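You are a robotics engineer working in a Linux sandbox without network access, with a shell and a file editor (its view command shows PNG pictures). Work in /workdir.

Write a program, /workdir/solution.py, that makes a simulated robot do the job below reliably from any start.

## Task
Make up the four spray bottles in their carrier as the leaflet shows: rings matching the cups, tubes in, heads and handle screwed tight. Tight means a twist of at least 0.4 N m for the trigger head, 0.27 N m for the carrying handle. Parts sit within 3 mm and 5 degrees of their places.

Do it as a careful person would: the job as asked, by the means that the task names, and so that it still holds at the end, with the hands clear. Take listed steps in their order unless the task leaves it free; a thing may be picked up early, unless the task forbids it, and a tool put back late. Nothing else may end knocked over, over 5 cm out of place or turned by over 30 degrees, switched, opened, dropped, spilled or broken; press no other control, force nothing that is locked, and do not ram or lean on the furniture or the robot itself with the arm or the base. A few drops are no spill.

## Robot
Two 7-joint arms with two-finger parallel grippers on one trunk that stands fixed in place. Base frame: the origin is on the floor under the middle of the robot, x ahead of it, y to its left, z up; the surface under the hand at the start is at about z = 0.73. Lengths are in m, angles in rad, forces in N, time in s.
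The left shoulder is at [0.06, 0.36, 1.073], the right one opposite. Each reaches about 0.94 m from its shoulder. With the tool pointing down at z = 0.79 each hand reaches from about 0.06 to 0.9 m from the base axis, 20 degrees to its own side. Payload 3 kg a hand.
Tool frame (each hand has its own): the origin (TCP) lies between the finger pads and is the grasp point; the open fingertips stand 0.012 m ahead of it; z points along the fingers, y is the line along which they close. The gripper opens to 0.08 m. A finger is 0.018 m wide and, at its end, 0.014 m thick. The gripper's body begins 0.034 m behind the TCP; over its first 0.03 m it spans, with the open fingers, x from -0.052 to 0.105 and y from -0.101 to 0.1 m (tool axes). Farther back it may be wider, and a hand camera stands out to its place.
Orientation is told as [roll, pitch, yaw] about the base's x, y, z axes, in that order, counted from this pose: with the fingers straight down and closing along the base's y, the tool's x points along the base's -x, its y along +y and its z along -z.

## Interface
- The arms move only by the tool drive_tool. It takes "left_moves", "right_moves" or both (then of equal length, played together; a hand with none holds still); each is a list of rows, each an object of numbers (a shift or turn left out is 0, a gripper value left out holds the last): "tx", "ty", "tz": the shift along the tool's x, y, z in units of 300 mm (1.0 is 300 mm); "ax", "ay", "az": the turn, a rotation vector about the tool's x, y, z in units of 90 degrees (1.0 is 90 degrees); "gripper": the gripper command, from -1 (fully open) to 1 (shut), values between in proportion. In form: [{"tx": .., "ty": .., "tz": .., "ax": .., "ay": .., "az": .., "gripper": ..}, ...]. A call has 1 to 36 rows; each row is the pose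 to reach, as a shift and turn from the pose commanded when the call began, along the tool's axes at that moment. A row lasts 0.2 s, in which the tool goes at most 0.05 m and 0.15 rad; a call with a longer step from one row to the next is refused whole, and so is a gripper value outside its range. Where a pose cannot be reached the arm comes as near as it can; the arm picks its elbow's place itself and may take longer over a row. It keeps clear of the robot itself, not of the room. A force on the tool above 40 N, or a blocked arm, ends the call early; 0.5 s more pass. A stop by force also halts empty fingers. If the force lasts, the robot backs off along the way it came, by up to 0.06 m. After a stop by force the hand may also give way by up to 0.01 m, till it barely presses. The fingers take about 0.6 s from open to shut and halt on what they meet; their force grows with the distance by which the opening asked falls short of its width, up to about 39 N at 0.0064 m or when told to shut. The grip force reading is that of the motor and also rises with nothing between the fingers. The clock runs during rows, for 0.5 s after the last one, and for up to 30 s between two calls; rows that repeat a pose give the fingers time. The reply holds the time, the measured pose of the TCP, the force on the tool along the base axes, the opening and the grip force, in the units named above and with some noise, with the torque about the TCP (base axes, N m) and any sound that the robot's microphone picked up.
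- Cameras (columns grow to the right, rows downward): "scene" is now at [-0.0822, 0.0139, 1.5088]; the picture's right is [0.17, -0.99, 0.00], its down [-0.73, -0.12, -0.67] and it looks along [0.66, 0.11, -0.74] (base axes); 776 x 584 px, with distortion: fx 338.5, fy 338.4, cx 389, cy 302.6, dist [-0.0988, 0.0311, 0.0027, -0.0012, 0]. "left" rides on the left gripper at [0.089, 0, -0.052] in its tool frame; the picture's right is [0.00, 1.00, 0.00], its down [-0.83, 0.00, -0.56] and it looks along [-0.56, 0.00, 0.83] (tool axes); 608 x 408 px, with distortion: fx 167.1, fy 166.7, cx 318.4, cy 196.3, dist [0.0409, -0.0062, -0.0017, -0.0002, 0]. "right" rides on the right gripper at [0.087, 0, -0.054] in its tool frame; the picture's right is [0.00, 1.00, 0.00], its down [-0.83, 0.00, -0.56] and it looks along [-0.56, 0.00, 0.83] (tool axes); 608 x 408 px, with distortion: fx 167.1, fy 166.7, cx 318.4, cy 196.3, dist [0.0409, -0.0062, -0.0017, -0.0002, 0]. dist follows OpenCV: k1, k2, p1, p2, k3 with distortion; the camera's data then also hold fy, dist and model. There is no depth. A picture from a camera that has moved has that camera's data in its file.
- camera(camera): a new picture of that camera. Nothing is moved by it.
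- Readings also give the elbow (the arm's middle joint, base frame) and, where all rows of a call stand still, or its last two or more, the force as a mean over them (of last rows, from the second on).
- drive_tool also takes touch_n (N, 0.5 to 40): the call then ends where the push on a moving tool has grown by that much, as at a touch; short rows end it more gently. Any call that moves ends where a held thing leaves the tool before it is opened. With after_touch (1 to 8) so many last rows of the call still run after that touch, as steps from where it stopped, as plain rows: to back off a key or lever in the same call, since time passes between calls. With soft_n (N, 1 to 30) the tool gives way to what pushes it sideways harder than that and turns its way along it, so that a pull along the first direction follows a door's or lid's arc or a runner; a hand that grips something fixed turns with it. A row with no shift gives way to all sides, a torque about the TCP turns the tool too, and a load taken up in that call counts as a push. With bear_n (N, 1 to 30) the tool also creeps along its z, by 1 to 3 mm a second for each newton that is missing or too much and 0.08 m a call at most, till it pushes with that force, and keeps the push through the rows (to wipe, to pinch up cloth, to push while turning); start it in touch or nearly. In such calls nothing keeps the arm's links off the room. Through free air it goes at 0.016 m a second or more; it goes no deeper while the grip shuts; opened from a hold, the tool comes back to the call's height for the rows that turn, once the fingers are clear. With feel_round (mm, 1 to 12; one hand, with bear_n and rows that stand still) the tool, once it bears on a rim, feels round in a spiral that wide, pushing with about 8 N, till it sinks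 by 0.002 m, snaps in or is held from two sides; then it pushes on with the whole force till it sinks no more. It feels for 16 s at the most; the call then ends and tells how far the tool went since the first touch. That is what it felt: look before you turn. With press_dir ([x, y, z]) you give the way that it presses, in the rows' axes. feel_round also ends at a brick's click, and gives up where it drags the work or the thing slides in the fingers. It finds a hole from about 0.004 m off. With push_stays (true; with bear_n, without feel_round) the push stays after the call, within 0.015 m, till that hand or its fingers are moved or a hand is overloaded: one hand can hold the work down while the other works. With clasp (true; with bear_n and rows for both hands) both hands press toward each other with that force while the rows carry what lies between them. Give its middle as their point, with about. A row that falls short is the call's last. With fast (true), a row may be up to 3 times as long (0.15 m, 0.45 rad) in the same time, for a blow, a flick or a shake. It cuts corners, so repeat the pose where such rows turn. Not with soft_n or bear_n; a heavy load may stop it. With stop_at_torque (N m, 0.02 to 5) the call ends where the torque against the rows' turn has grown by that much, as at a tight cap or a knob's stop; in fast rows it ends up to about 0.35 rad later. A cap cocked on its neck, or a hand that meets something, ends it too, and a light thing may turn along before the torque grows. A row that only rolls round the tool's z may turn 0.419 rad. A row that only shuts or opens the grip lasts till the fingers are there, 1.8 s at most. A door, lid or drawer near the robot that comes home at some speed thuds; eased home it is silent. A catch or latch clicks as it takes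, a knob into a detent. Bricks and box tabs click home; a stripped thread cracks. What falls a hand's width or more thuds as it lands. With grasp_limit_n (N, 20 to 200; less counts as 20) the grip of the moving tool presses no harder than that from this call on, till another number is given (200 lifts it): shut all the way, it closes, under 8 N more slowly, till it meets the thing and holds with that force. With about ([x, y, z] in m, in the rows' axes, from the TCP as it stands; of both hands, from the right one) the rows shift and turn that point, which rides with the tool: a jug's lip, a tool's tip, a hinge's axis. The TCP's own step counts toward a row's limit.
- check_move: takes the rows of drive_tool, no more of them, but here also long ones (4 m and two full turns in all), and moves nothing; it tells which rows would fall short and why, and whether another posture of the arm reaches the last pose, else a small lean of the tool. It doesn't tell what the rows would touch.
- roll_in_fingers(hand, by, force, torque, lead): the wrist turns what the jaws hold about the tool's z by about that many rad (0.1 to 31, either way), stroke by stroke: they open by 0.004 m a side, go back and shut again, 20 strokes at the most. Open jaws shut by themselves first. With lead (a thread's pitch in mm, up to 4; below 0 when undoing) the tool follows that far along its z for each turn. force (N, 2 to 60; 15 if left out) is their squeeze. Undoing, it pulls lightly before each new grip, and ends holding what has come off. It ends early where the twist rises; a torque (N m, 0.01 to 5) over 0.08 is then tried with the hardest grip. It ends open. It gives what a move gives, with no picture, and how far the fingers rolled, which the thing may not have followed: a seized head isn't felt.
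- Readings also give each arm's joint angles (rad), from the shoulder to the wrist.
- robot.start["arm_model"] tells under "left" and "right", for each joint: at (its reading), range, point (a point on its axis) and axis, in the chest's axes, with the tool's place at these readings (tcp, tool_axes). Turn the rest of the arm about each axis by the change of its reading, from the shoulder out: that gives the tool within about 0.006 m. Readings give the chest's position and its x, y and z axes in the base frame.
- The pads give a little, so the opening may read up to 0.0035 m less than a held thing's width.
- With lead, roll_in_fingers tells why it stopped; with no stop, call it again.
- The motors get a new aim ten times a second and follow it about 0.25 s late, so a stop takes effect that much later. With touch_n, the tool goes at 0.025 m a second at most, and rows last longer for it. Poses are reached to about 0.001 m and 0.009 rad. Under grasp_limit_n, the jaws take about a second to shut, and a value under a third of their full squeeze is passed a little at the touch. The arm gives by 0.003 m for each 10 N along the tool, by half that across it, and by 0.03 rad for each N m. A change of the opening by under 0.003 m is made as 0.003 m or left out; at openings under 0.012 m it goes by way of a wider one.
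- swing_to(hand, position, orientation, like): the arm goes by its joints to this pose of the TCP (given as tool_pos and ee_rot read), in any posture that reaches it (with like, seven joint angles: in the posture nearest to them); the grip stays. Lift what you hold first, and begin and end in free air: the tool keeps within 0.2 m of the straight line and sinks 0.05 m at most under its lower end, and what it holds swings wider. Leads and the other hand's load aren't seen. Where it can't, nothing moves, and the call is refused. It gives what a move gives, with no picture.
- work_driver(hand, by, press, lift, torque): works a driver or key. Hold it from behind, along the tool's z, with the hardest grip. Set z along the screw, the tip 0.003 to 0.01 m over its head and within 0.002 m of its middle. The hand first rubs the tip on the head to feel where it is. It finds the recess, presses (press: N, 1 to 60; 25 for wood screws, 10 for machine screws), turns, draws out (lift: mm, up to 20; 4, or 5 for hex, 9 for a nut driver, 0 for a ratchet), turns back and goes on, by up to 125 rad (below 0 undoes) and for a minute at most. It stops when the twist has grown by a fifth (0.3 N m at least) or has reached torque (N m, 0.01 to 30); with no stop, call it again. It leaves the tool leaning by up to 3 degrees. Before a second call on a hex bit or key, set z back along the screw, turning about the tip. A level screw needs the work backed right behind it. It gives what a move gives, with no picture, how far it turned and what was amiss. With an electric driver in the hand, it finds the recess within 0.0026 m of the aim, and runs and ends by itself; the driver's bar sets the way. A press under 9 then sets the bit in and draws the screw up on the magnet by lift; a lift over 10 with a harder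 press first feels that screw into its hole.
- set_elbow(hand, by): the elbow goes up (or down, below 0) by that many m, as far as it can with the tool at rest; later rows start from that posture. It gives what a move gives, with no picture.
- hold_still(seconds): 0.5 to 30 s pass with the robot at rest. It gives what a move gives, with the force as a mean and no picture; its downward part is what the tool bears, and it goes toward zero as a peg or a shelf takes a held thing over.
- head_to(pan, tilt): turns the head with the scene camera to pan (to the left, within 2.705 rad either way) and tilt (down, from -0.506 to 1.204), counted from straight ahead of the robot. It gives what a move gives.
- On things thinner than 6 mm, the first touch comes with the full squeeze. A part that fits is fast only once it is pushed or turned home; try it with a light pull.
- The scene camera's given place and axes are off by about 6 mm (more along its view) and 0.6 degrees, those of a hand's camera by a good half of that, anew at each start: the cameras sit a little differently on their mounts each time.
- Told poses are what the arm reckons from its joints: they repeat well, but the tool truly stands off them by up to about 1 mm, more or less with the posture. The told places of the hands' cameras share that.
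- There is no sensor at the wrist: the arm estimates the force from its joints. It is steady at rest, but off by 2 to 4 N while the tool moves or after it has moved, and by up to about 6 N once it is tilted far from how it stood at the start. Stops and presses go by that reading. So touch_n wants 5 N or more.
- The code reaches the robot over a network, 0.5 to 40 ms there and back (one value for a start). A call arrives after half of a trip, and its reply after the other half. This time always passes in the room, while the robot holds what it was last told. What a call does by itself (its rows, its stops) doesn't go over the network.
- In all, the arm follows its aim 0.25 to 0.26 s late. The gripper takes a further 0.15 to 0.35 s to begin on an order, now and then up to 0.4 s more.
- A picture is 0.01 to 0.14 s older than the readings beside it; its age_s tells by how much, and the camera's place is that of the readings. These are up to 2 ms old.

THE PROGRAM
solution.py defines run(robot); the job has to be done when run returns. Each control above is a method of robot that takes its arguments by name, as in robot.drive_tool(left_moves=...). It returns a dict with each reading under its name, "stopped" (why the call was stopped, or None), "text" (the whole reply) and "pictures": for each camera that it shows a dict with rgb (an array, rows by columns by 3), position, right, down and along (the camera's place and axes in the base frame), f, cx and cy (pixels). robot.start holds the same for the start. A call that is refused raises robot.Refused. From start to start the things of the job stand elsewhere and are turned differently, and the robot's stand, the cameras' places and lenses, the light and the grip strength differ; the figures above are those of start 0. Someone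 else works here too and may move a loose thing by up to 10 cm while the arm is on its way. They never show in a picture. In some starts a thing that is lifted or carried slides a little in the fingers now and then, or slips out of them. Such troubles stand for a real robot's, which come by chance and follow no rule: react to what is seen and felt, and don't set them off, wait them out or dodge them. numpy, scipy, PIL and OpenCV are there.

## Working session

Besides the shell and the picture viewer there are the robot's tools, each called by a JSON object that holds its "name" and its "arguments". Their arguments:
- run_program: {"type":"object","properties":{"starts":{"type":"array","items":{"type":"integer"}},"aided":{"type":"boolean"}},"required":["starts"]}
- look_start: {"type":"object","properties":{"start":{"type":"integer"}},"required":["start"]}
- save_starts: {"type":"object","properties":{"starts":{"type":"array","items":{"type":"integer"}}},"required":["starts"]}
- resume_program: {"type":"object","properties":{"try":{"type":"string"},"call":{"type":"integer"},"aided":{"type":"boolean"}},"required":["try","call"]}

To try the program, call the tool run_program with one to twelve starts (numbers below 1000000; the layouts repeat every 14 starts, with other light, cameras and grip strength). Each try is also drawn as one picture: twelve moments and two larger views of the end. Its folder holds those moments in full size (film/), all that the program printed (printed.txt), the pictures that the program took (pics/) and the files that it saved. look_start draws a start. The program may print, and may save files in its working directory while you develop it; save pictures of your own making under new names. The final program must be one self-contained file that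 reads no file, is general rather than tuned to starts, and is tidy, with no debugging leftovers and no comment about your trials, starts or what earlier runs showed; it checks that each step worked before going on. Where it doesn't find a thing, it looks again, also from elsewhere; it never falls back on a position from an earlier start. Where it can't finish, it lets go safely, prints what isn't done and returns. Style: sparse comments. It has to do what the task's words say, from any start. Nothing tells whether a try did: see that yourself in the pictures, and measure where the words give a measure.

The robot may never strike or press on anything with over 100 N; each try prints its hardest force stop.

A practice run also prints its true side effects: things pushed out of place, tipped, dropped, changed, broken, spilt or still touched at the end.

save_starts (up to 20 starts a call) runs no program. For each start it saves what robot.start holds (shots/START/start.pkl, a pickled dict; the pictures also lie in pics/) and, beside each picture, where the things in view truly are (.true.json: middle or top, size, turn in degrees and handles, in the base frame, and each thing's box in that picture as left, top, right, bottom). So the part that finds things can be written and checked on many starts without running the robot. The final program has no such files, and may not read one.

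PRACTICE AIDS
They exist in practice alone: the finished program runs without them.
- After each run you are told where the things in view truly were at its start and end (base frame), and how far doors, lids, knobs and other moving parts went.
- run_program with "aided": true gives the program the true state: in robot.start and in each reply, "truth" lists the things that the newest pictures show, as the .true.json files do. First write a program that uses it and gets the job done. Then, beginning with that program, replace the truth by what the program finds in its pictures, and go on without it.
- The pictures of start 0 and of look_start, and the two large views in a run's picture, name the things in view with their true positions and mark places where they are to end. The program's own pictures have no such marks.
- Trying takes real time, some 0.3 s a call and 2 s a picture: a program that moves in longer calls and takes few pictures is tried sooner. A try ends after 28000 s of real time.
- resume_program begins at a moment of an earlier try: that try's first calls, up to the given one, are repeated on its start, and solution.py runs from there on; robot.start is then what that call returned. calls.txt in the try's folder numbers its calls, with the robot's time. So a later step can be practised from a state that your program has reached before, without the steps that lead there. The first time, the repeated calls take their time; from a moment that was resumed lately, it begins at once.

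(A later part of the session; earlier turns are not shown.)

```bash
cd /workdir/dev; cat p5_world.py
```

```text
class Part:
    def __init__(self, kind, pose, state='loose'):
        self.kind, self.pose, self.state, self.done = kind, pose, state, set()

    @property
    def middle(self):
        return self.pose(self.kind.middle)

    @property
    def upright(self):
        return self.pose.z[2] > 0.7

    @property
    def thing(self):
        return self.pose, self.kind.solids


def within(points, bounds, margin=0.0):
    return np.all([(points[..., i] > lo - margin) & (points[..., i] < hi + margin) for i, (lo, hi) in enumerate(bounds)], 0)


def grid(xs, ys, z):
    return np.stack(np.meshgrid(xs, ys, [z], indexing='ij'), -1)[:, :, 0]


class World:
    """What stands where."""

    def __init__(self, station, colours):
        self.station, self.colours, self.leaflet, self.parts, self.care = station, colours, [], [], 1.0

    def cups(self, station=None):
        return [((station or self.station) * Pose(place), CUP[colour]) for place, colour in zip(CUP_PLACES, self.colours)]

    def things(self, but=()):
        fixed = [(self.station, FIXTURE)] + self.cups() + self.leaflet
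        return fixed + [part.thing for part in self.parts if part not in but]

    def count(self, kind):
        return sum(part.kind is kind for part in self.parts)

    def fitted(self, kind, place):
        return next((part for part in self.parts if part.kind is kind and part.state == 'fitted' and norm(flat(part.pose.p - place)) < .012), None)

    def under(self, part):
        """What the part is fitted to."""
        near = [thing for thing in self.cups() + [other.thing for other in self.parts if other is not part]
                if norm(flat(thing[0].p - part.pose.p)) < .01]
        return near + [(self.station, TRAY + STUD)]

    def ground(self, points, margin=0.0):
        return self.station.p[2] - BOARD_THICKNESS * ~within(self.station.inv()(points), BOARD, margin)

    def cast(self, view):
        """The camera's colour cast, told from the board's wood."""
        points = grid(np.arange(-.2, .11, .01), np.arange(-.42, .42, .01), 0).reshape(-1, 3)
        points = self.station(points[abs(points[:, :2]).max(1) > .12])
        c = np.log(sample(view.rgb, view.project(points[view.shows(points)])).clip(1, 255))
        return np.exp(np.median(c - c[:, 1:2], 0) + np.median(c[:, 1])) / [156, 130, 95]

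    def prepare(self, view):
        """Tells the view where it sees the bare board or desk, against which a clear bottle shows."""
        d, back = view.directions(), self.station.inv()
        eye, local = back(view.pose.p), d @ np.float32(back.R.T)
        on_board, on_desk = (within(eye + local * ((z - eye[2]) / np.minimum(local[..., 2:], -1e-3)), bounds, margin)
                             for z, bounds, margin in ((0, BOARD, -.002), (-BOARD_THICKNESS, DESK, -.004)))
        blocked = hidden(view.pose.p, view.pose.p + unit(d[::4, ::4].reshape(-1, 3)), view.blockers)
        blocked = cv2.resize(blocked.reshape(d[::4, ::4].shape[:2]).astype(np.uint8), d.shape[1::-1])
        free = cv2.dilate(blocked, np.ones((7, 7))) == 0
        view.telling = {'free': free, **dict.fromkeys(COLOURS, free), **dict.fromkeys(('clear', 'white', 'dark', 'black'), on_desk & free)}
        view.tint = np.where(on_board, .47, .27).astype(np.float32)
        return view


def find_carrier(view):
    """The carrier's rough place and the colours of its cups, or None."""
    places = grid(np.arange(.3, 1.0, .006), np.arange(-.4, .4, .006), BOARD_Z).reshape(-1, 1, 3)
    best = (0.0,)
    for yaw in np.arange(-40, 41, 10) * DEG:
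        rims = [view.project(places + (circle(.03, CUP_HEIGHT, 10) + place) @ rot(Z * yaw).T) for place in CUP_PLACES]
        fits = np.sqrt(np.clip([[sample(view.share(c), uv).mean(1) for c in COLOURS] for uv in rims], 0, 1))
        for order in permutations(range(4)):
            score = fits[range(4), order].mean(0)
            i = score.argmax()
            if score[i] > best[0]:
                best = score[i], Pose(places[i, 0], rot(Z * yaw)), [COLOURS[k] for k in order]
    return World(*best[1:]) if best[0] > .75 else None


def cup_sights(view, cups):
    return [(view, *cup, [other for other in cups if other is not cup]) for cup in cups]


def calibrate_scene(world, view):
    def sights(x):
        view.mount = x
        return cup_sights(view, world.cups()) + [(view, world.station, BOARD_TOP, [])]

    sigma = [.006, .006, .012, .01, .01, .01]
    x = fit(np.zeros(6), sigma, lambda x: sights(x)[:4], (10, 6, 3, 2))[0]
    view.mount = fit(x, sigma, sights, (5, 3, 2, 1.5), np.zeros(6))[0]
    return view.mount


def calibrate_hand(world, views, tool, gap):
    """The camera's mount and the carrier's place, from the cups in several views and the finger pads in the first."""
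    def station(x):
        return world.station.turned(Z * x[3]).shifted(x[:3])

    def sights(x, board=()):
        for view in views + [bare]:
            view.mount = x[4:]
        cups = world.cups(station(x))
        return ([s for view in views for s in cup_sights(view, cups)] + [(bare, tool, finger_pads, [])]
                + [(view, station(x), board, cups + [(station(x), FIXTURE)]) for view in views if board])

    bare, finger_pads = copy(views[0]), pads(gap)
    bare.blockers = ()
    sigma = [.012, .012, .001, .05, .004, .004, .008, .008, .008, .008]
    x = fit(np.zeros(10), sigma, sights, (14, 10, 7, 5, 3, 2))[0]
    x, agreement, _ = fit(x, sigma, lambda x: sights(x, BOARD_TOP), (3, 2, 1.5), np.zeros(10))
    sights(x)
    return x[4:], station(x), agreement


def find_leaflet(world, views):
    def place(x):
        return world.station * Pose([x[0], x[1], -BOARD_THICKNESS], rot(Z * x[2]) @ rot(Y * x[3]))

    def frame(inset):
        y, z = .21 - inset, .302 - inset
        corners = vec([0, y, inset], [0, y, z], [0, -y, z], [0, -y, inset], [0, y, inset])
        return np.vstack([np.linspace(a, b, 12) for a, b in zip(corners, corners[1:])])

    places = grid(np.arange(.1, .35, .006), np.arange(-.3, .3, .006), 0).reshape(-1, 1, 3)
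    light, best = np.log(cv2.GaussianBlur(views[0].rgb[..., 1], (0, 0), .6) + 4), (-1.0,)
    for yaw in np.arange(-27, 28, 3) * DEG:
        inside, outside = (sample(light, views[0].project(places @ world.station.R.T + place([0, 0, yaw, 26 * DEG])(frame(m))))
                           for m in (.004, -.008))
        score = np.clip(inside - outside, -.3, .3).mean(1)
        best = max(best, (score.max(), *places[score.argmax(), 0, :2], yaw))
    if best[0] < .12:
        return []
    x = fit([*best[1:], 26 * DEG], [.01, .01, .03, .05], lambda x: [(v, place(x), LEAFLET, []) for v in views], (6, 4, 3, 2))[0]
    return [(place(x), LEAFLET), (place(x * [1, 1, 1, 0]), LEAFLET_FOOT)]


def probes(solids, rest):
    """Points in and beside a resting part, each with the colour to test there and a weight."""
    found, around = [], circle(1, 0, 8)
    for s in solids:
        if s.bore:
            inner = circle((s.bore[0] + s.verts[:, 0].max()) / 2, s.middle[2], 10)
        else:
            inner = s.spread(max(.008, s.radius / 2.5))
            inner = s.middle + (inner - s.middle) * np.maximum(.6, 1 - .005 / np.linalg.norm(inner - s.middle, axis=1))[:, None]
            inner = inner[np.linspace(0, len(inner) - 1, min(len(inner), 8 + int(200 * s.radius))).astype(int)]
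        corners = rest(s.verts)
        outer = corners[np.argmax(corners @ around.T + 1e-6 * corners[:, 2:], 0)] + .009 * around
        outer = outer[np.min([o.distance(rest.inv()(outer)) for o in solids], 0) > .005]
        weight = s.radius ** 1.5 / sum(o.radius ** 1.5 for o in solids)
        found += [(p, s.colour, weight / len(inner)) for p in rest(inner)] + [(p, s.colour, -.05 * weight) for p in outer]
    return found


class Search:
    """Finds parts that rest on the desk, from several views at once."""
    STEP, PAD, PROBES = .003, 45, {}

    def __init__(self, world, views, near=None, radius=.15):
        self.world, self.views = world, views
        corners = world.station(box((-.26, .36), (-.6, .63), [0])) if near is None else near + radius * vec(-X - Y, X + Y)
        lo, hi = corners.min(0) - self.PAD * self.STEP, corners.max(0) + self.PAD * self.STEP
        self.cells = grid(np.arange(lo[0], hi[0], self.STEP), np.arange(lo[1], hi[1], self.STEP), 0)
        self.cells[..., 2] = world.ground(self.cells)
        self.pixels, self.evidence, self.layers = {}, {}, {}
        self.covers, self.taken = [{} for _ in views], []
        for thing in world.things():
            self.cover(*thing)

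    def cover(self, pose, solids):
        """Marks what a known thing hides and explains."""
        for view, masks in zip(self.views, self.covers):
            for s in solids:
                view.paint(masks.setdefault(s.colour or 'any', np.zeros(view.rgb.shape[:2], np.uint8)), pose, s, 1)
        for s in solids:
            corners = pose(s.middle + .85 * (s.verts - s.middle))
            cells = ((corners - self.cells[0, 0])[:, 1::-1] / self.STEP).round().astype(np.int32)
            if s.colour != 'any':
                self.taken.append((cv2.convexHull(cells), corners[:, 2].min() - BOARD_Z, corners[:, 2].max() - BOARD_Z))
        self.evidence, self.layers = {}, {}

    def witness(self, colour):
        """For each view, the log likelihood of the colour times its weight, and the weight."""
        if colour not in self.evidence:
            self.evidence[colour] = []
            for view, masks in zip(self.views, self.covers):
                share, covered = view.share(colour), np.any(list(masks.values()), 0)
                alike = {'clear': masks, 'new': (), 'white': (colour, 'any', 'clear'), 'dark': (colour, 'any', 'clear')}.get(colour, (colour, 'any'))
                explained = np.any([m for c, m in masks.items() if c in alike], 0)
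                weight = np.float32(view.telling[colour] * np.where(covered, share * ~explained, 1))
                self.evidence[colour].append(np.dstack([np.log(share + .3) * weight, weight]))
        return self.evidence[colour]

    def pixels_of(self, points):
        return [np.where(((points - v.pose.p) @ v.pose.z > .02)[..., None], v.project(points), -9).astype(np.float32) for v in self.views]

    def likelihood(self, colour, pixels):
        total = sum(cv2.remap(e, uv, None, cv2.INTER_LINEAR) for e, uv in zip(self.witness(colour), pixels))
        return np.exp((total[..., 0] - .2) / (total[..., 1] + .3)) - .3

    def layer(self, colour, height):
        if height not in self.pixels:
            self.pixels[height] = self.pixels_of(self.cells + Z * height)
        if (colour, height) not in self.layers:
            self.layers[colour, height] = self.likelihood(colour, self.pixels[height])
            for outline, low, high in self.taken:
                if low < height < high:
                    cv2.fillConvexPoly(self.layers[colour, height], outline, -.3)
        return self.layers[colour, height]

    def candidates(self, kind):
        """The best place for each way to rest, best first."""
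        if kind not in self.PROBES:
            self.PROBES[kind] = [probes(kind.solids, rest) for rest in kind.rests]
        pad, found = self.PAD, []
        places = self.cells[pad:-pad, pad:-pad]
        rows, columns = places.shape[:2]
        for rest, marks in zip(kind.rests, self.PROBES[kind]):
            score = np.zeros((rows, columns), np.float32)
            for p, colour, weight in marks:
                i, j = pad + np.round(p[:2] / self.STEP).astype(int)
                step = .006 if p[2] < .03 else .012
                layer = self.layer(colour, round(step * round(p[2] / step), 3))
                score = cv2.scaleAdd(layer[i:i + rows, j:j + columns], weight, score)
            at = np.unravel_index(score.argmax(), score.shape)
            found.append((float(score[at]), rest.shifted(places[at])))
        return sorted(found, key=lambda f: -f[0])

    def flanks(self, p, R):
        """How well the sides of bottles in these poses meet edges."""
        radii, heights = np.transpose([(.0268, z) for z in np.linspace(.01, .09, 6)] + [(.0195, .107), (.0115, .133), (.0115, .146)])
        axis, total = p[:, None] + (heights[:, None] - BOTTLE.middle[2]) * R[:, None, :, 2], 0
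        for view in self.views:
            out = radii[:, None] * unit(np.cross(R[:, None, :, 2], axis - view.pose.p))
            for side in (1, -1):
                uv = view.project(axis + side * out)
                n = unit(uv - view.project(axis))
                across = np.dstack([n ** 2, n[..., 0] * n[..., 1], np.ones(uv.shape[:2])])
                found = cv2.remap(view.edges, uv.astype(np.float32), None, cv2.INTER_LINEAR)
                total = total + np.c_[(found * across)[..., :3].sum((1, 2)), found[..., 3].sum(1)]
        return total[:, 0] / (total[:, 1] + 20)

    def strays(self, kind):
        """Likely poses of any tilt and height, best first, climbed to from random ones."""
        marks = [mark for mark in probes(plain(kind, 'new'), Pose()) if mark[2] > 0]
        points, colours, weights = (np.array(column) for column in zip(*marks))
        cores = np.array([(*c, -s.distance(c[None])[0]) for s in kind.solids for z in (-.25, 0, .25)
                          for c in [(s.low + s.high) / 2 + Z * z * (s.high - s.low)]])
        known = cKDTree(np.vstack([pose(s.skin[np.hypot(*s.skin[:, :2].T) > (s.bore or [-1])[0]]) for pose, solids in self.world.things() for s in solids]))
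        points, random = points - kind.middle, np.random.default_rng(0)

        def scores(p, R):
            places = p[:, None] + points @ R.transpose(0, 2, 1)
            score = sum(self.likelihood(c, self.pixels_of(places[:, colours == c])) @ weights[colours == c] for c in set(colours))
            inside = cores[:, 3] - known.query(p[:, None] + (cores[:, :3] - kind.middle) @ R.transpose(0, 2, 1), distance_upper_bound=.03)[0]
            sunk = np.maximum(inside.max(1) - .002, self.world.ground(p) - places[..., 2].min(1)).clip(0)
            unseen = hidden(self.views[0].pose.p, p, self.world.leaflet[:1]) | ~within(self.world.station.inv()(p), DESK, .01)
            return score - 30 * sunk - 3 * unseen + (4 * self.flanks(p, R) if kind is BOTTLE else 0)

        heights, lead = np.arange(.006, .13, .012).round(3), min(set(colours))
        volume = np.array([cv2.GaussianBlur(self.layer(lead, height), (0, 0), 1) for height in heights])
        k, i, j = np.unravel_index(random.choice(np.argsort(-volume, axis=None)[:6000], 30000), volume.shape)
        R = Rotation.random(len(k), 0).as_matrix()
        p = self.cells[i, j] + heights[k, None] * Z - np.einsum('nij,nj->ni', R, random.choice(points[colours == lead], len(k)))
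        score = scores(p, R)
        keep = np.argsort(-score)[:400]
        p, R, score = p[keep], R[keep], score[keep]
        for spread in np.geomspace(1, .15, 120):
            near = p + random.normal(0, .007 * spread, p.shape)
            turned = Rotation.from_rotvec(random.normal(0, .2 * spread, p.shape)).as_matrix() @ R
            new = scores(near, turned)
            better = new > score
            p[better], R[better], score[better] = near[better], turned[better], new[better]
        return [(score[i], Pose(p[i] - R[i] @ kind.middle, R[i])) for i in np.argsort(-score)]

    def best(self, kind, state='loose'):
        """The likeliest part of that kind, its score, and the share of its outline that agrees."""
        poses, count, spacing = (self.strays(kind), 30, .012) if state == 'stray' else (self.candidates(kind), 4, .03)
        tried, found = [], []
        for score, pose in poses:
            if len(tried) < count and all(kind.distance(pose, other) > spacing for other in tried):
                tried.append(pose)
                part = Part(kind, pose, state)
                part.pose, agreement = refine(self.world, part, self.views)
                found.append((part, score, agreement))
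        return max(found, key=lambda f: f[2] + .3 * f[1] if state == 'stray' else f[1] * (f[2] + .3))


def refine(world, part, views, solids=None, shift=.006, tilt=None, reaches=(6, 4, 3, 2, 1.5)):
    """A part's pose fitted to the views, and the share of its outline that agrees."""
    uneven = np.ptp(world.ground(part.pose(part.kind.skin[::5]) + box((-.006, .006), (-.006, .006), [0])[:, None])) > 0
    if part.state == 'stray':
        rise, usual, solids = shift, .15, solids or plain(part.kind)
    elif part.upright and part.kind not in RINGS.values():
        rise, usual = .004 if uneven else .001, .01
    else:
        rise, usual = (.004, .03 if part.kind is BOTTLE else .25) if uneven else (.001, .03 if part.kind is BOTTLE else .1)
    tilt = min(usual, tilt or usual)
    others = [(pose, [s for s in pieces if s.colour != 'clear']) for pose, pieces in world.things([part])
              if norm((pose.p - part.middle)[:2]) < .3 or pose is world.station]

    def pose(x):
        return part.pose.turned(x[3:], part.middle).shifted(x[:3])

    x, agreement, _ = fit(np.zeros(6), [shift, shift, rise, tilt, tilt, .15],
                          lambda x: [(view, pose(x), solids or part.kind.solids, others) for view in views], reaches)
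    return pose(x), agreement


def verify(world, part, views, shift, tilt=None, reaches=(6, 4, 3, 2, 1.5)):
    """As refine, by colours and by plain edges too, since pale parts may not stand out."""
    shown = part.kind.top if part.state == 'fitted' else slice(None)
    (one, by_colour), (other, by_edges) = (refine(world, part, views, solids[shown], shift, tilt, reaches)
                                           for solids in (part.kind.solids, plain(part.kind)))
    return one if by_colour > .5 else other, (by_colour + by_edges) / 2


def is_gone(world, part, view):
    """Whether the view shows a part's place well, but not the part."""
    points = contour(view, *part.thing, world.things([part]))[0]
    return len(points) > 50 and norm(part.middle - view.pose.p) < .35 and verify(world, part, [view], .002, .02, (4, 2))[1] < .27


@lru_cache(None)
def plain(kind, cue=None):
    """A part's solids with another cue than colour for the pale ones: by default, any edge."""
    return [s if s.colour in COLOURS else Solid(s.verts, cue or 'any ' + s.colour, s.bore) for s in kind.solids]


def tube_swing(view, tool, hold):
    """A held tube swings along the line of sight, so that only the end of its shaft tells how far."""
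    swings = np.arange(-14, 14, .25) * DEG
    tips = tool([rot(Y * swing) @ (hold.p + .002 * X) for swing in swings])
    light = np.log(8 + sample(cv2.GaussianBlur(view.rgb, (0, 0), .7), view.project(tips)).clip(0))
    step = light[6:] - light[:-6]
    change = np.linalg.norm(step - .7 * step.mean(1, keepdims=True), axis=1)
    first = np.argmax(change > .1)
    return swings[3 + first + change[first:first + 5].argmax()] if first else 0.0


def refine_hold(view, tool, kind, hold):
    """How a part lies in the fingers, where it can slide, swing and roll between the pads, and the share that agrees."""
    by_bar = kind is HANDLE and abs(hold.R[1, 0]) < .5
    sigma = vec(.003, .0004, .003, .008, .01 if kind is TUBE else .08, .008, .05)

    def pose(x):
        return Pose(x[:3], rot(x[3:6])) * hold.turned(hold.R[:, 0 if by_bar else 2] * x[6], 0 * X if by_bar else None)

    def attempt(x, z, swing, roll, reaches, spread=sigma):
        x, agreement, _ = fit(vec(x, 0, z, 0, swing, 0, roll), spread, lambda x: [(view, tool * pose(x), plain(kind), [])], reaches, np.zeros(7))
        return agreement - .025 * min(norm(x / sigma), 4 + norm(x / spread)), pose(x), agreement

    swings = (0,) if kind is TUBE else (0, .07, -.07)
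    slides, rolls = ((0, .003, -.003), (0, .04, -.04, .08, -.08)) if by_bar else ((0,), (0,))
    tries = [attempt(0, 0, 0, 0, (7, 5, 3, 2, 1.5))] + [attempt(*start, (3, 2, 1.5)) for start in product(slides, (0, .003), swings, rolls)]
    if max(found[2] for found in tries) < .6:
        rolls = (0,) if kind.round or by_bar else (0, .3, -.3)
        tries += [attempt(x, z, 3.5 * swing, roll, (9, 7, 5, 3, 2, 1.5), sigma * (2, 1, 2, 2, 3, 2, 5))
                  for (x, z), swing, roll in product(((0, 0), (0, .007), (.006, 0), (-.006, 0)), swings, rolls)]
    _, found, agreement = max(tries, key=lambda found: found[0])
    if kind is TUBE and abs(hold.z[2]) > .7:
        found = Pose(R=rot(Y * tube_swing(view, tool, found))) * found
    return found, agreement


def refine_marks(view, marks, others):
    """The common shift of some things from where they are thought to be, and the share that agrees."""
    def sights(x):
        moved = [(pose.shifted(x), solids) for pose, solids in marks]
        return [(view, *mark, others + [m for m in moved if m is not mark]) for mark in moved]

    return fit(np.zeros(3), [.002, .002, .0005], sights, (5, 3, 2, 1.5))[:2]
```

```bash
cd /workdir/dev; cat p6_plan.py
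```

```text
def pieces(gap, kind=None, hold=None):
    """What moves with the tool: each solid with its pose in the tool, its margin, and whether it may touch the work."""
    found = [(s, None, .004, False) for s in PALM] + [(s, None, .008, False) for s in WRIST]
    found += [(s, None, .002, True) for s in fingers(round(gap, 3))]
    return found + [(s, hold, .002, True) for s in (kind.solids if kind else [])]


class Room:
    """All that a hand may run into; work are the solids that its fingers and its load may touch."""
    FAR = .03

    def __init__(self, world, work=(), but=(), extra=()):
        def points(things):
            return np.vstack([np.zeros((0, 3))] + [pose(s.skin) for pose, solids in things for s in solids])

        def is_work(pose, solid):
            return any(solid in solids and norm(pose.p - p.p) < 1e-9 for p, solids in work)

        rest = points([(pose, [s for s in solids if not is_work(pose, s)]) for pose, solids in world.things(but) + list(extra)])
        self.world, self.points = world, np.vstack([rest, points(work)])
        self.clouds = [(cloud, cKDTree(cloud, 64, False, balanced_tree=False)) for cloud in (self.points, rest)]
        self.tree = self.clouds[0][1]

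    def clearance(self, pose, body, chain=None, q=None, enough=-1.0):
        """The least room left beyond the margins, up to FAR; ends early once that is under enough."""
        least, wall, care = self.FAR, self.world.station.inv(), self.world.care
        if q is not None:
            middles, radii = chain.balls(q)
            room = np.minimum(self.tree.query(middles, distance_upper_bound=.15)[0], middles[:, 2] - BOARD_Z)
            least = min(least, (np.minimum(room, wall(middles)[:, 1] - DESK[1][0]) - radii).min() - .008 * care)
        for solid, place, margin, touches in body:
            if least < enough:
                break
            frame, reach = pose * place if place else pose, max(least, 0) + margin
            corners = frame(solid.verts)
            if corners[:, 2].min() < BOARD_Z + .04 and not place:
                least = min(least, (corners[:, 2] - self.world.ground(corners, .003)).min() - (.001 if touches else margin) * care)
            least = min(least, wall(corners)[:, 1].min() - DESK[1][0] - .015 * care)
            points, tree = self.clouds[touches]
            points = frame.inv()(points[tree.query_ball_point(frame(solid.middle), solid.radius + reach, return_sorted=False)])
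            points = points[np.all((points > solid.low - reach) & (points < solid.high + reach), 1)]
            if len(points):
                least = min(least, solid.distance(points).min() - margin * care)
        return least


def backed(pose, by):
    return pose.shifted(-pose.z * by)


def tilt(pose):
    return angle(pose.z, -Z)


def room_along(hand, room, stops, q):
    """The least clearance at the (pose, body) stops, which lie near posture q; negative if one is out of reach."""
    qs, ok = hand.chain.solve([pose for pose, _ in stops], q, 8)
    if not ok.all() or np.isinf(hand.chain.strain(qs)).any():
        return -1.0
    least = room.FAR
    for (pose, body), q in zip(stops, qs):
        least = min(least, room.clearance(pose, body, hand.chain, q, 0.0))
        if least < 0:
            break
    return least


def reluctance(hand, pose):
    """The cost of reaching across to the other side, and of going where the hand has failed before."""
    across = -hand.sign * pose.p[1]
    failures = sum(norm(pose.p - other.p) < .1 and abs(pose.R - other.R).max() < .2 for other in hand.shunned)
    return 2 * max(0, across) + 6 * max(0, across - .1) + 1.2 * failures


def cheapest(hand, room, poses, costs, stops, limit=np.inf, count=1):
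    """The best of the poses as (cost, index, posture); stops(i) is what must be clear for each."""
    usable = [i for i, pose in enumerate(poses) if costs[i] < limit and pose.z[2] < .1
              and norm(pose.p - .207 * pose.z - hand.chain.shoulder) < .8]
    if not usable:
        return []
    qs, strain = hand.chain.postures([poses[i] for i in usable])
    found, total = [], strain + [costs[i] + reluctance(hand, poses[i]) for i in usable]
    for k in np.argsort(total):
        if total[k] >= (found[count - 1][0] if len(found) >= count else limit):
            break
        least = room_along(hand, room, stops(usable[k]), qs[k])
        if least >= 0:
            found.append((total[k] + .6 * np.exp(-least / .004), usable[k], qs[k]))
            found.sort(key=lambda f: f[0])
    return found[:count]


LEVERS = vec(.7, .7, .3, .5, .25, .3, .12)


def route(hand, room, body, start, goal, floor):
    """Steps (pose, posture, clearance) from one (pose, posture) to another, lifted over what is in the way; or None."""
    (a, qa), (b, qb), chain = start, goal, hand.chain
    n = int(max(norm(b.p - a.p) / .02, abs(qb - qa).max() / .12)) + 2
    share = np.linspace(0, 1, n + 1)[:, None]
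    qs, ps = qa + share * (qb - qa), a.p + share * (b.p - a.p)
    Rs = chain.forward(qs)[1]
    Rs[0], Rs[-1] = a.R, b.R
    ends = [(end, min(room.clearance(end, body), .02)) for end in (a, b)]

    def wanted(pose):
        return min([.02] + [c - .001 + .25 * norm(pose.p - end.p) for end, c in ends])

    def clear(pose):
        return room.clearance(pose, body, enough=wanted(pose)) >= wanted(pose)

    z = np.maximum(ps[:, 2], floor)
    for i in range(1, n):
        while not clear(Pose(level(ps[i], z[i]), Rs[i])):
            z[i] += .012
            if z[i] > 1.3:
                return None
    lifted = np.where(z > ps[:, 2], z, 0)
    z = np.maximum(z, np.max([lifted, np.roll(lifted, 1), np.roll(lifted, -1)], 0))
    z = np.maximum(z, np.minimum(np.maximum.accumulate(z), np.maximum.accumulate(z[::-1])[::-1]))
    corners = [(a, qa)] + [(Pose(level(p, h), R), q) for p, h, R, q in zip(ps, z, Rs, qs)] + [(b, qb)]
    path, seeds = [a], [qa]
    for (p0, _), (p1, q) in zip(corners, corners[1:]):
        count = int(np.ceil(max(norm(p1.p - p0.p) / .025, abs(p1.R - p0.R).max() / .3) - 1e-6))
        path += [p0.toward(p1, (k + 1) / count) for k in range(count)]
        seeds += [q] * count
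    qs, ok = chain.solve(path, np.array(seeds))
    if not ok[1:].all() or np.isinf(chain.strain(qs[1:])).any() or abs(np.diff(qs, axis=0)).max() > .7:
        return None
    steps = [(pose, q, room.clearance(pose, body, chain, q)) for pose, q in zip(path, qs)]
    if all(c >= min(wanted(pose) - .002, .002) for pose, _, c in steps[1:]):
        return steps


def wander(hand, room, body, start, goal, seed):
    """A route found by two random trees of postures that grow toward each other, with its corners cut; or None."""
    chain, random = hand.chain, np.random.default_rng(seed)
    trees = [[[(pose, q, room.clearance(pose, body, chain, q))]] for pose, q in (start, goal)]
    ends = [tree[0][0] for tree in trees]

    def step(pose, q):
        wanted = min([.012] + [c - .001 + .1 * norm(pose.p - end.p) for end, _, c in ends])
        clearance = room.clearance(pose, body, chain, q, wanted)
        return clearance >= wanted and pose.p[0] > min(.3, start[0].p[0], goal[0].p[0]) - .02 and (pose, q, clearance)

    def reach(a, b, most=None):
        """The steps from posture a toward b as far as they are clear, and whether they get there."""
        qs = np.linspace(a, b, int(norm((b - a) * LEVERS) / .02) + 2)[1:]
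        steps = list(takewhile(bool, map(step, chain.poses(qs[:most]), qs)))
        return steps, len(steps) == len(qs)

    def grow(tree, target, most=None):
        branch = min(tree, key=lambda branch: norm((branch[-1][1] - target) * LEVERS))
        steps, there = reach(branch[-1][1], target, most)
        tree += [branch + steps[:i + 1] for i in range(len(steps))[::-4]][::-1]
        return branch + steps, there

    low, high = chain.range[:, 0] + .1, chain.range[:, 1] - .1
    low[3] = .8
    for turn in range(500):
        target = random.normal(start[1] + random.random() * (goal[1] - start[1]), .5).clip(low, high) * (1, 1, 0, 1, 1, 1, 1)
        mine, _ = grow(trees[turn % 2], target, 12)
        theirs, met = grow(trees[1 - turn % 2], mine[-1][1])
        if met:
            steps = (mine + theirs[-2::-1])[::-1 if turn % 2 else 1]
            for _ in range(30):
                i, j = sorted(random.choice(len(steps), 2, False))
                cut, there = reach(steps[i][1], steps[j][1])
                steps = steps[:i + 1] + cut + steps[j + 1:] if there else steps
            return steps + ends[1:]


def routes(hand, room, body, start, goal, floor):
    """The direct route, high if it can be, then some by way of other places, then any."""
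    yield from (route(hand, room, body, start, goal, z) for z in sorted({floor, 0}, reverse=True))
    (a, qa), (b, qb) = start, goal
    for p in ((a.p + b.p) / 2, a.p, b.p):
        for share in (1, 0):
            seed = qa + share * (qb - qa)
            via = Pose(p + .12 * unit(flat(hand.chain.shoulder - p)) + .07 * Z, hand.chain.poses([seed])[0].R)
            (q,), (ok,) = hand.chain.solve([via], seed, 20)
            if ok and room.clearance(via, body, hand.chain, q) > .008:
                first = route(hand, room, body, start, (via, q), 0)
                second = first and route(hand, room, body, (via, q), goal, 0)
                yield second and first + second[1:]
    yield from (wander(hand, room, body, start, goal, seed) for seed in range(3))


def swings(hand, room, body, steps, drift):
    """The steps at which the arm has to swing back to its planned posture, from which its elbow drifts; None if it can't keep clear."""
    chain, q, found = hand.chain, hand.joints, []
    least = min(room.clearance(hand.pose, (), chain, q), 0)

    def fine(q, pose, planned, clearance):
        return (abs(q - planned).max() < max(1.2, abs(hand.joints - steps[0][1]).max() + .3) and chain.strain(q) < chain.strain(planned) + .8
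                and room.clearance(pose, (), chain, q) > min(least, clearance) - .002)

    def can_swing(q, pose, planned, clearance):
        qs = np.linspace(q, planned, 3 + int(5 * abs(q - planned).max()))[1:-1]
        return all(room.clearance(p, body) > min(.008, clearance - .002 + 2 * norm(p.p - pose.p)) and room.clearance(p, (), chain, q) > least - .002
                   for p, q in zip(chain.poses(qs), qs))

    while True:
        at = found[-1] if found else 0
        ahead = [(q, *step) for q, step in zip(chain.track([step[0] for step in steps[at:]], q), steps[at:])]
        good = ahead[:1] + list(takewhile(lambda state: fine(*state), ahead[1:]))
        drifts = [abs(state[0] - state[2]).max() for state in good]
        if len(good) == len(ahead) and drifts[-1] < drift:
            return found
        last = next((i for i in range(len(good))[::-1] if .1 < drifts[i] and can_swing(*good[i])), None)
        if last is None:
            return found if len(good) == len(ahead) else None
        found.append(at + last)
        q = good[last][2]


def arm_things(hand, pose, q, gap):
    """One arm, as something for the other to keep clear of."""
    return [(pose, PALM + WRIST + fingers(round(gap, 3)))] + [(Pose(c), ball(r + .01)) for c, r in zip(*hand.chain.balls(q))]


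STAND_OFF, LOOK_BACK = .06, .03
LIFTS = {TUBE: .075, HANDLE: .05}


class Seat:
    """Where a part is to go, how far above that it enters, and what it touches there. A round seat takes it at any turn.

    A part that sinks deeper by more than slack has missed the seat."""

    def __init__(self, pose, entry, work=(), round_=True, marks=(), slack=.006):
        self.pose, self.entry, self.hover, self.slack = pose, entry, entry + .012, slack
        self.work, self.round, self.marks = list(work), round_, list(marks)

    def stops(self, tool, kind, hold, opening):
        empty, laden, above = pieces(opening), pieces(opening, kind, hold), tool.shifted(Z * self.hover)
        return [(tool, laden), (above, laden), (backed(above, LOOK_BACK), laden), (backed(tool, .03), empty), (backed(tool, STAND_OFF), empty)]


class Pick:
    def __init__(self, cost, hand, part, grip, variant, q):
        self.cost, self.hand, self.part, self.grip, self.variant, self.q = cost, hand, part, grip, variant, q

    @property
    def tool(self):
        return self.part.pose * self.variant


def lift_of(part):
    return LIFTS.get(part.kind, .03) if part.upright else .03


def approach(pose, grip, lift):
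    body = pieces(grip.opening)
    return [(p, body) for p in (pose, backed(pose, grip.stand_off / 2), backed(pose, grip.stand_off), pose.shifted(Z * lift))]


def plan_picks(hand, part, grip, room, limit=np.inf, count=1, lift=None):
    poses, lift = [part.pose * variant for variant in grip.variants], lift_of(part) if lift is None else lift
    costs = [grip.cost + tilt(pose) if tilt(pose) < 1.0 or part.upright else np.inf for pose in poses]
    return [Pick(cost, hand, part, grip, grip.variants[i], q)
            for cost, i, q in cheapest(hand, room, poses, costs, lambda i: approach(poses[i], grip, lift), limit, count)]


def plan_place(hand, kind, hold, opening, seat, room, limit=np.inf):
    """The best tool pose for putting a held part on the seat, as (cost, pose, posture)."""
    poses = [(seat.pose * hold.inv()).turned(Z * yaw, seat.pose.p) for yaw in np.arange(0, 360 if seat.round else 1, 15) * DEG]
    costs = [.6 * tilt(pose) for pose in poses]
    if kind is HANDLE:
        around = [part.thing for part in room.world.parts if part.kind is not HANDLE]
        costs = [cost + hidden(pose(LENS.p), seat.pose(circle(.012, 0, 8)), around).mean() for cost, pose in zip(costs, poses)]
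    found = cheapest(hand, room, poses, costs, lambda i: seat.stops(poses[i], kind, hold, opening), limit)
    return found and (found[0][0], poses[found[0][1]], found[0][2])


def plan_transfer(world, hands, parts, seat):
    """The easiest pick from which one of the parts can go straight to the seat, or None."""
    best, limit, places = None, np.inf, {}
    there = Room(world, seat.work, but=parts if len(parts) == 1 else ())
    rooms = [Room(world, [part.thing]) for part in parts]
    for grip in sorted(GRIPS[parts[0].kind], key=lambda g: g.cost + abs(g.lean) * DEG):
        least = .6 * tilt(seat.pose * grip.pose)
        for hand in hands:
            for part, here in zip(parts, rooms):
                if grip.cost + least >= limit or not places.get((hand, grip), True):
                    continue
                for pick in plan_picks(hand, part, grip, here, limit - least):
                    if (hand, grip) not in places:
                        places[hand, grip] = plan_place(hand, part.kind, grip.pose.inv(), grip.opening, seat, there, limit)
                    if places[hand, grip] and pick.cost + places[hand, grip][0] < limit:
                        best, limit = pick, pick.cost + places[hand, grip][0]
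    return best


def free_spots(world, room):
    """Places on the board, far apart, with the most room around them first."""
    spots = world.station(grid(np.arange(-.15, .06, .02), np.arange(-.34, .35, .02), 0).reshape(-1, 3))
    standing = room.points[room.points[:, 2] > BOARD_Z + .002]
    low, high = (cKDTree(standing[standing[:, 2] > BOARD_Z + z, :2]).query(spots[:, :2])[0] for z in (0, .04))
    found = []
    for i in np.argsort(-np.minimum(low, .09) - .5 * np.minimum(high, .15) + .1 * np.maximum(0, .42 - spots[:, 0])):
        if all(norm(spots[i] - spot) > .07 for spot in found):
            found.append(spots[i])
    return found[:6]


def plan_shift(world, hands, part, seat):
    """A pick, and a place to lay the part from where it can go to the seat, or None."""
    kind, here = part.kind, Room(world, [part.thing])
    room, there = Room(world, but=[part]), Room(world, seat.work, but=[part])
    picks = sorted((pick for hand in hands for grip in GRIPS[kind] + MAKESHIFT.get(kind, [])
                    for pick in plan_picks(hand, part, grip, here)), key=lambda pick: pick.cost)[:8]
    fitting = {hand: [grip for grip in GRIPS[kind] if picks and grip.cost <= .2
                      and plan_place(hand, kind, grip.pose.inv(), grip.opening, seat, there)] for hand in hands}
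    for spot in free_spots(world, room):
        rests, onward = [rest.shifted(spot) for rest in kind.rests if rest.z[2] < .7 or kind not in (HEAD, TUBE, HANDLE)], {}
        for hand in hands:
            options = [(rest, grip, rest * variant) for rest in rests for grip in fitting[hand] for variant in grip.variants[::2]
                       if (rest.R @ variant.z)[2] < -.94]
            poses = [pose for _, _, pose in options]
            for cost, i, _ in cheapest(hand, room, poses, list(map(tilt, poses)), lambda i: approach(poses[i], options[i][1], .03), count=14):
                onward[options[i][0]] = min(cost, onward.get(options[i][0], np.inf))
        plans = []
        for pick in picks:
            options = [(Seat(rest, .01, round_=False), cost, variant) for rest, cost in onward.items() for variant in pick.grip.variants]
            poses = [place.pose * variant for place, _, variant in options]
            costs = [pick.cost + cost + tilt(pose) for (_, cost, _), pose in zip(options, poses)]
            for cost, i, _ in cheapest(pick.hand, room, poses, costs, lambda i: options[i][0].stops(
                    poses[i], kind, options[i][2].inv(), pick.grip.opening), min([np.inf] + [plan[0] for plan in plans])):
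                plans.append((cost, pick, Seat(poses[i] * pick.grip.pose.inv(), .01, round_=False)))
        if plans:
            return min(plans, key=lambda plan: plan[0])[1:]


SWEEP = 10 * DEG


def sweep(hand, room, tool, q, body, axis):
    """The postures, by whole steps of turn about the upright through axis, to which the tool can go from here."""
    found = {0: q}
    for way in (1, -1):
        for step in range(way, 34 * way, way):
            pose = tool.turned(Z * step * SWEEP, axis)
            q, ok = hand.chain.solve([pose], found[step - way], 6)
            if not ok[0] or hand.chain.strain(q[0]) > 1.8 or room.clearance(pose, body, hand.chain, q[0], 0) < 0:
                break
            found[step] = q[0]
    return found


def plan_turns(world, hand, part, grips):
    """The picks by which a standing part can be turned, each with its sweep."""
    here, around, found = Room(world, [part.thing]), Room(world, world.under(part), but=[part]), []
    for grip in sorted(grips, key=lambda g: tilt(g.pose)):
        if tilt(grip.pose) > .01 and any(len(steps) > 22 for _, steps in found):
            break
        for pick in plan_picks(hand, part, grip, here, lift=0):
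            found.append((pick, sweep(hand, around, pick.tool, pick.q, pieces(grip.opening, part.kind, grip.pose.inv()), part.pose.p)))
    return found


TWIST = 25 * DEG


def plan_tightening(world, hands, bottle, head):
    """Yields ways to tighten a head: a pick that steadies the bottle, and one on the head as it then has to stand."""
    bottle.pose = Pose(level(head.pose.p, bottle.pose.p[2]), world.station.R)
    room, side = Room(world, [bottle.thing], but=[head]), np.sign(world.station.inv()(head.pose.p)[1])
    holders = [pick for hand in hands for grip in STEADYING for pick in plan_picks(hand, bottle, grip, room, lift=0)]
    stands = [Part(HEAD, Pose(head.pose.p, R)) for R in all_round(UPRIGHT, 36)]
    skins = np.array([stand.pose(HEAD.skin[::4]) for stand in stands])
    for holder in sorted(holders, key=lambda pick: pick.cost - .4 * pick.hand.sign * (side - pick.tool.z[1])):
        other, = (hand for hand in hands if hand is not holder.hand)
        back = backed(holder.tool, holder.grip.stand_off)
        way_in = [holder.tool] + [back.shifted(Z * up) for up in np.arange(0, .13, .02)]
        gaps = np.min([solid.distance(pose.inv()(skins.reshape(-1, 3))).reshape(len(stands), -1).min(1)
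                       for pose in way_in for solid in PALM + fingers(holder.grip.opening)], 0)
        free = [stand for i, stand in enumerate(stands) if gaps[np.arange(i - 3, i + 1)].min() > .005]
        beside, found = Room(world, world.under(head), [head], arm_things(holder.hand, holder.tool, holder.q, .053)), []
        for grip in sorted(FLATS, key=lambda g: abs(g.lean)):
            poses, laden = [stand.pose * grip.pose for stand in free], pieces(grip.opening, HEAD, grip.pose.inv())
            for cost, i, q in cheapest(other, beside, poses, [.5 * tilt(grip.pose)] * len(poses), lambda i: [
                    (poses[i].turned(-Z * (TWIST + 5 * DEG), head.pose.p), laden)] + approach(poses[i], grip, 0),
                    min([np.inf] + [pick.cost for pick in found])):
                found.append(Pick(cost, other, free[i], grip, grip.pose, q))
        if found:
            yield holder, found[-1]
```

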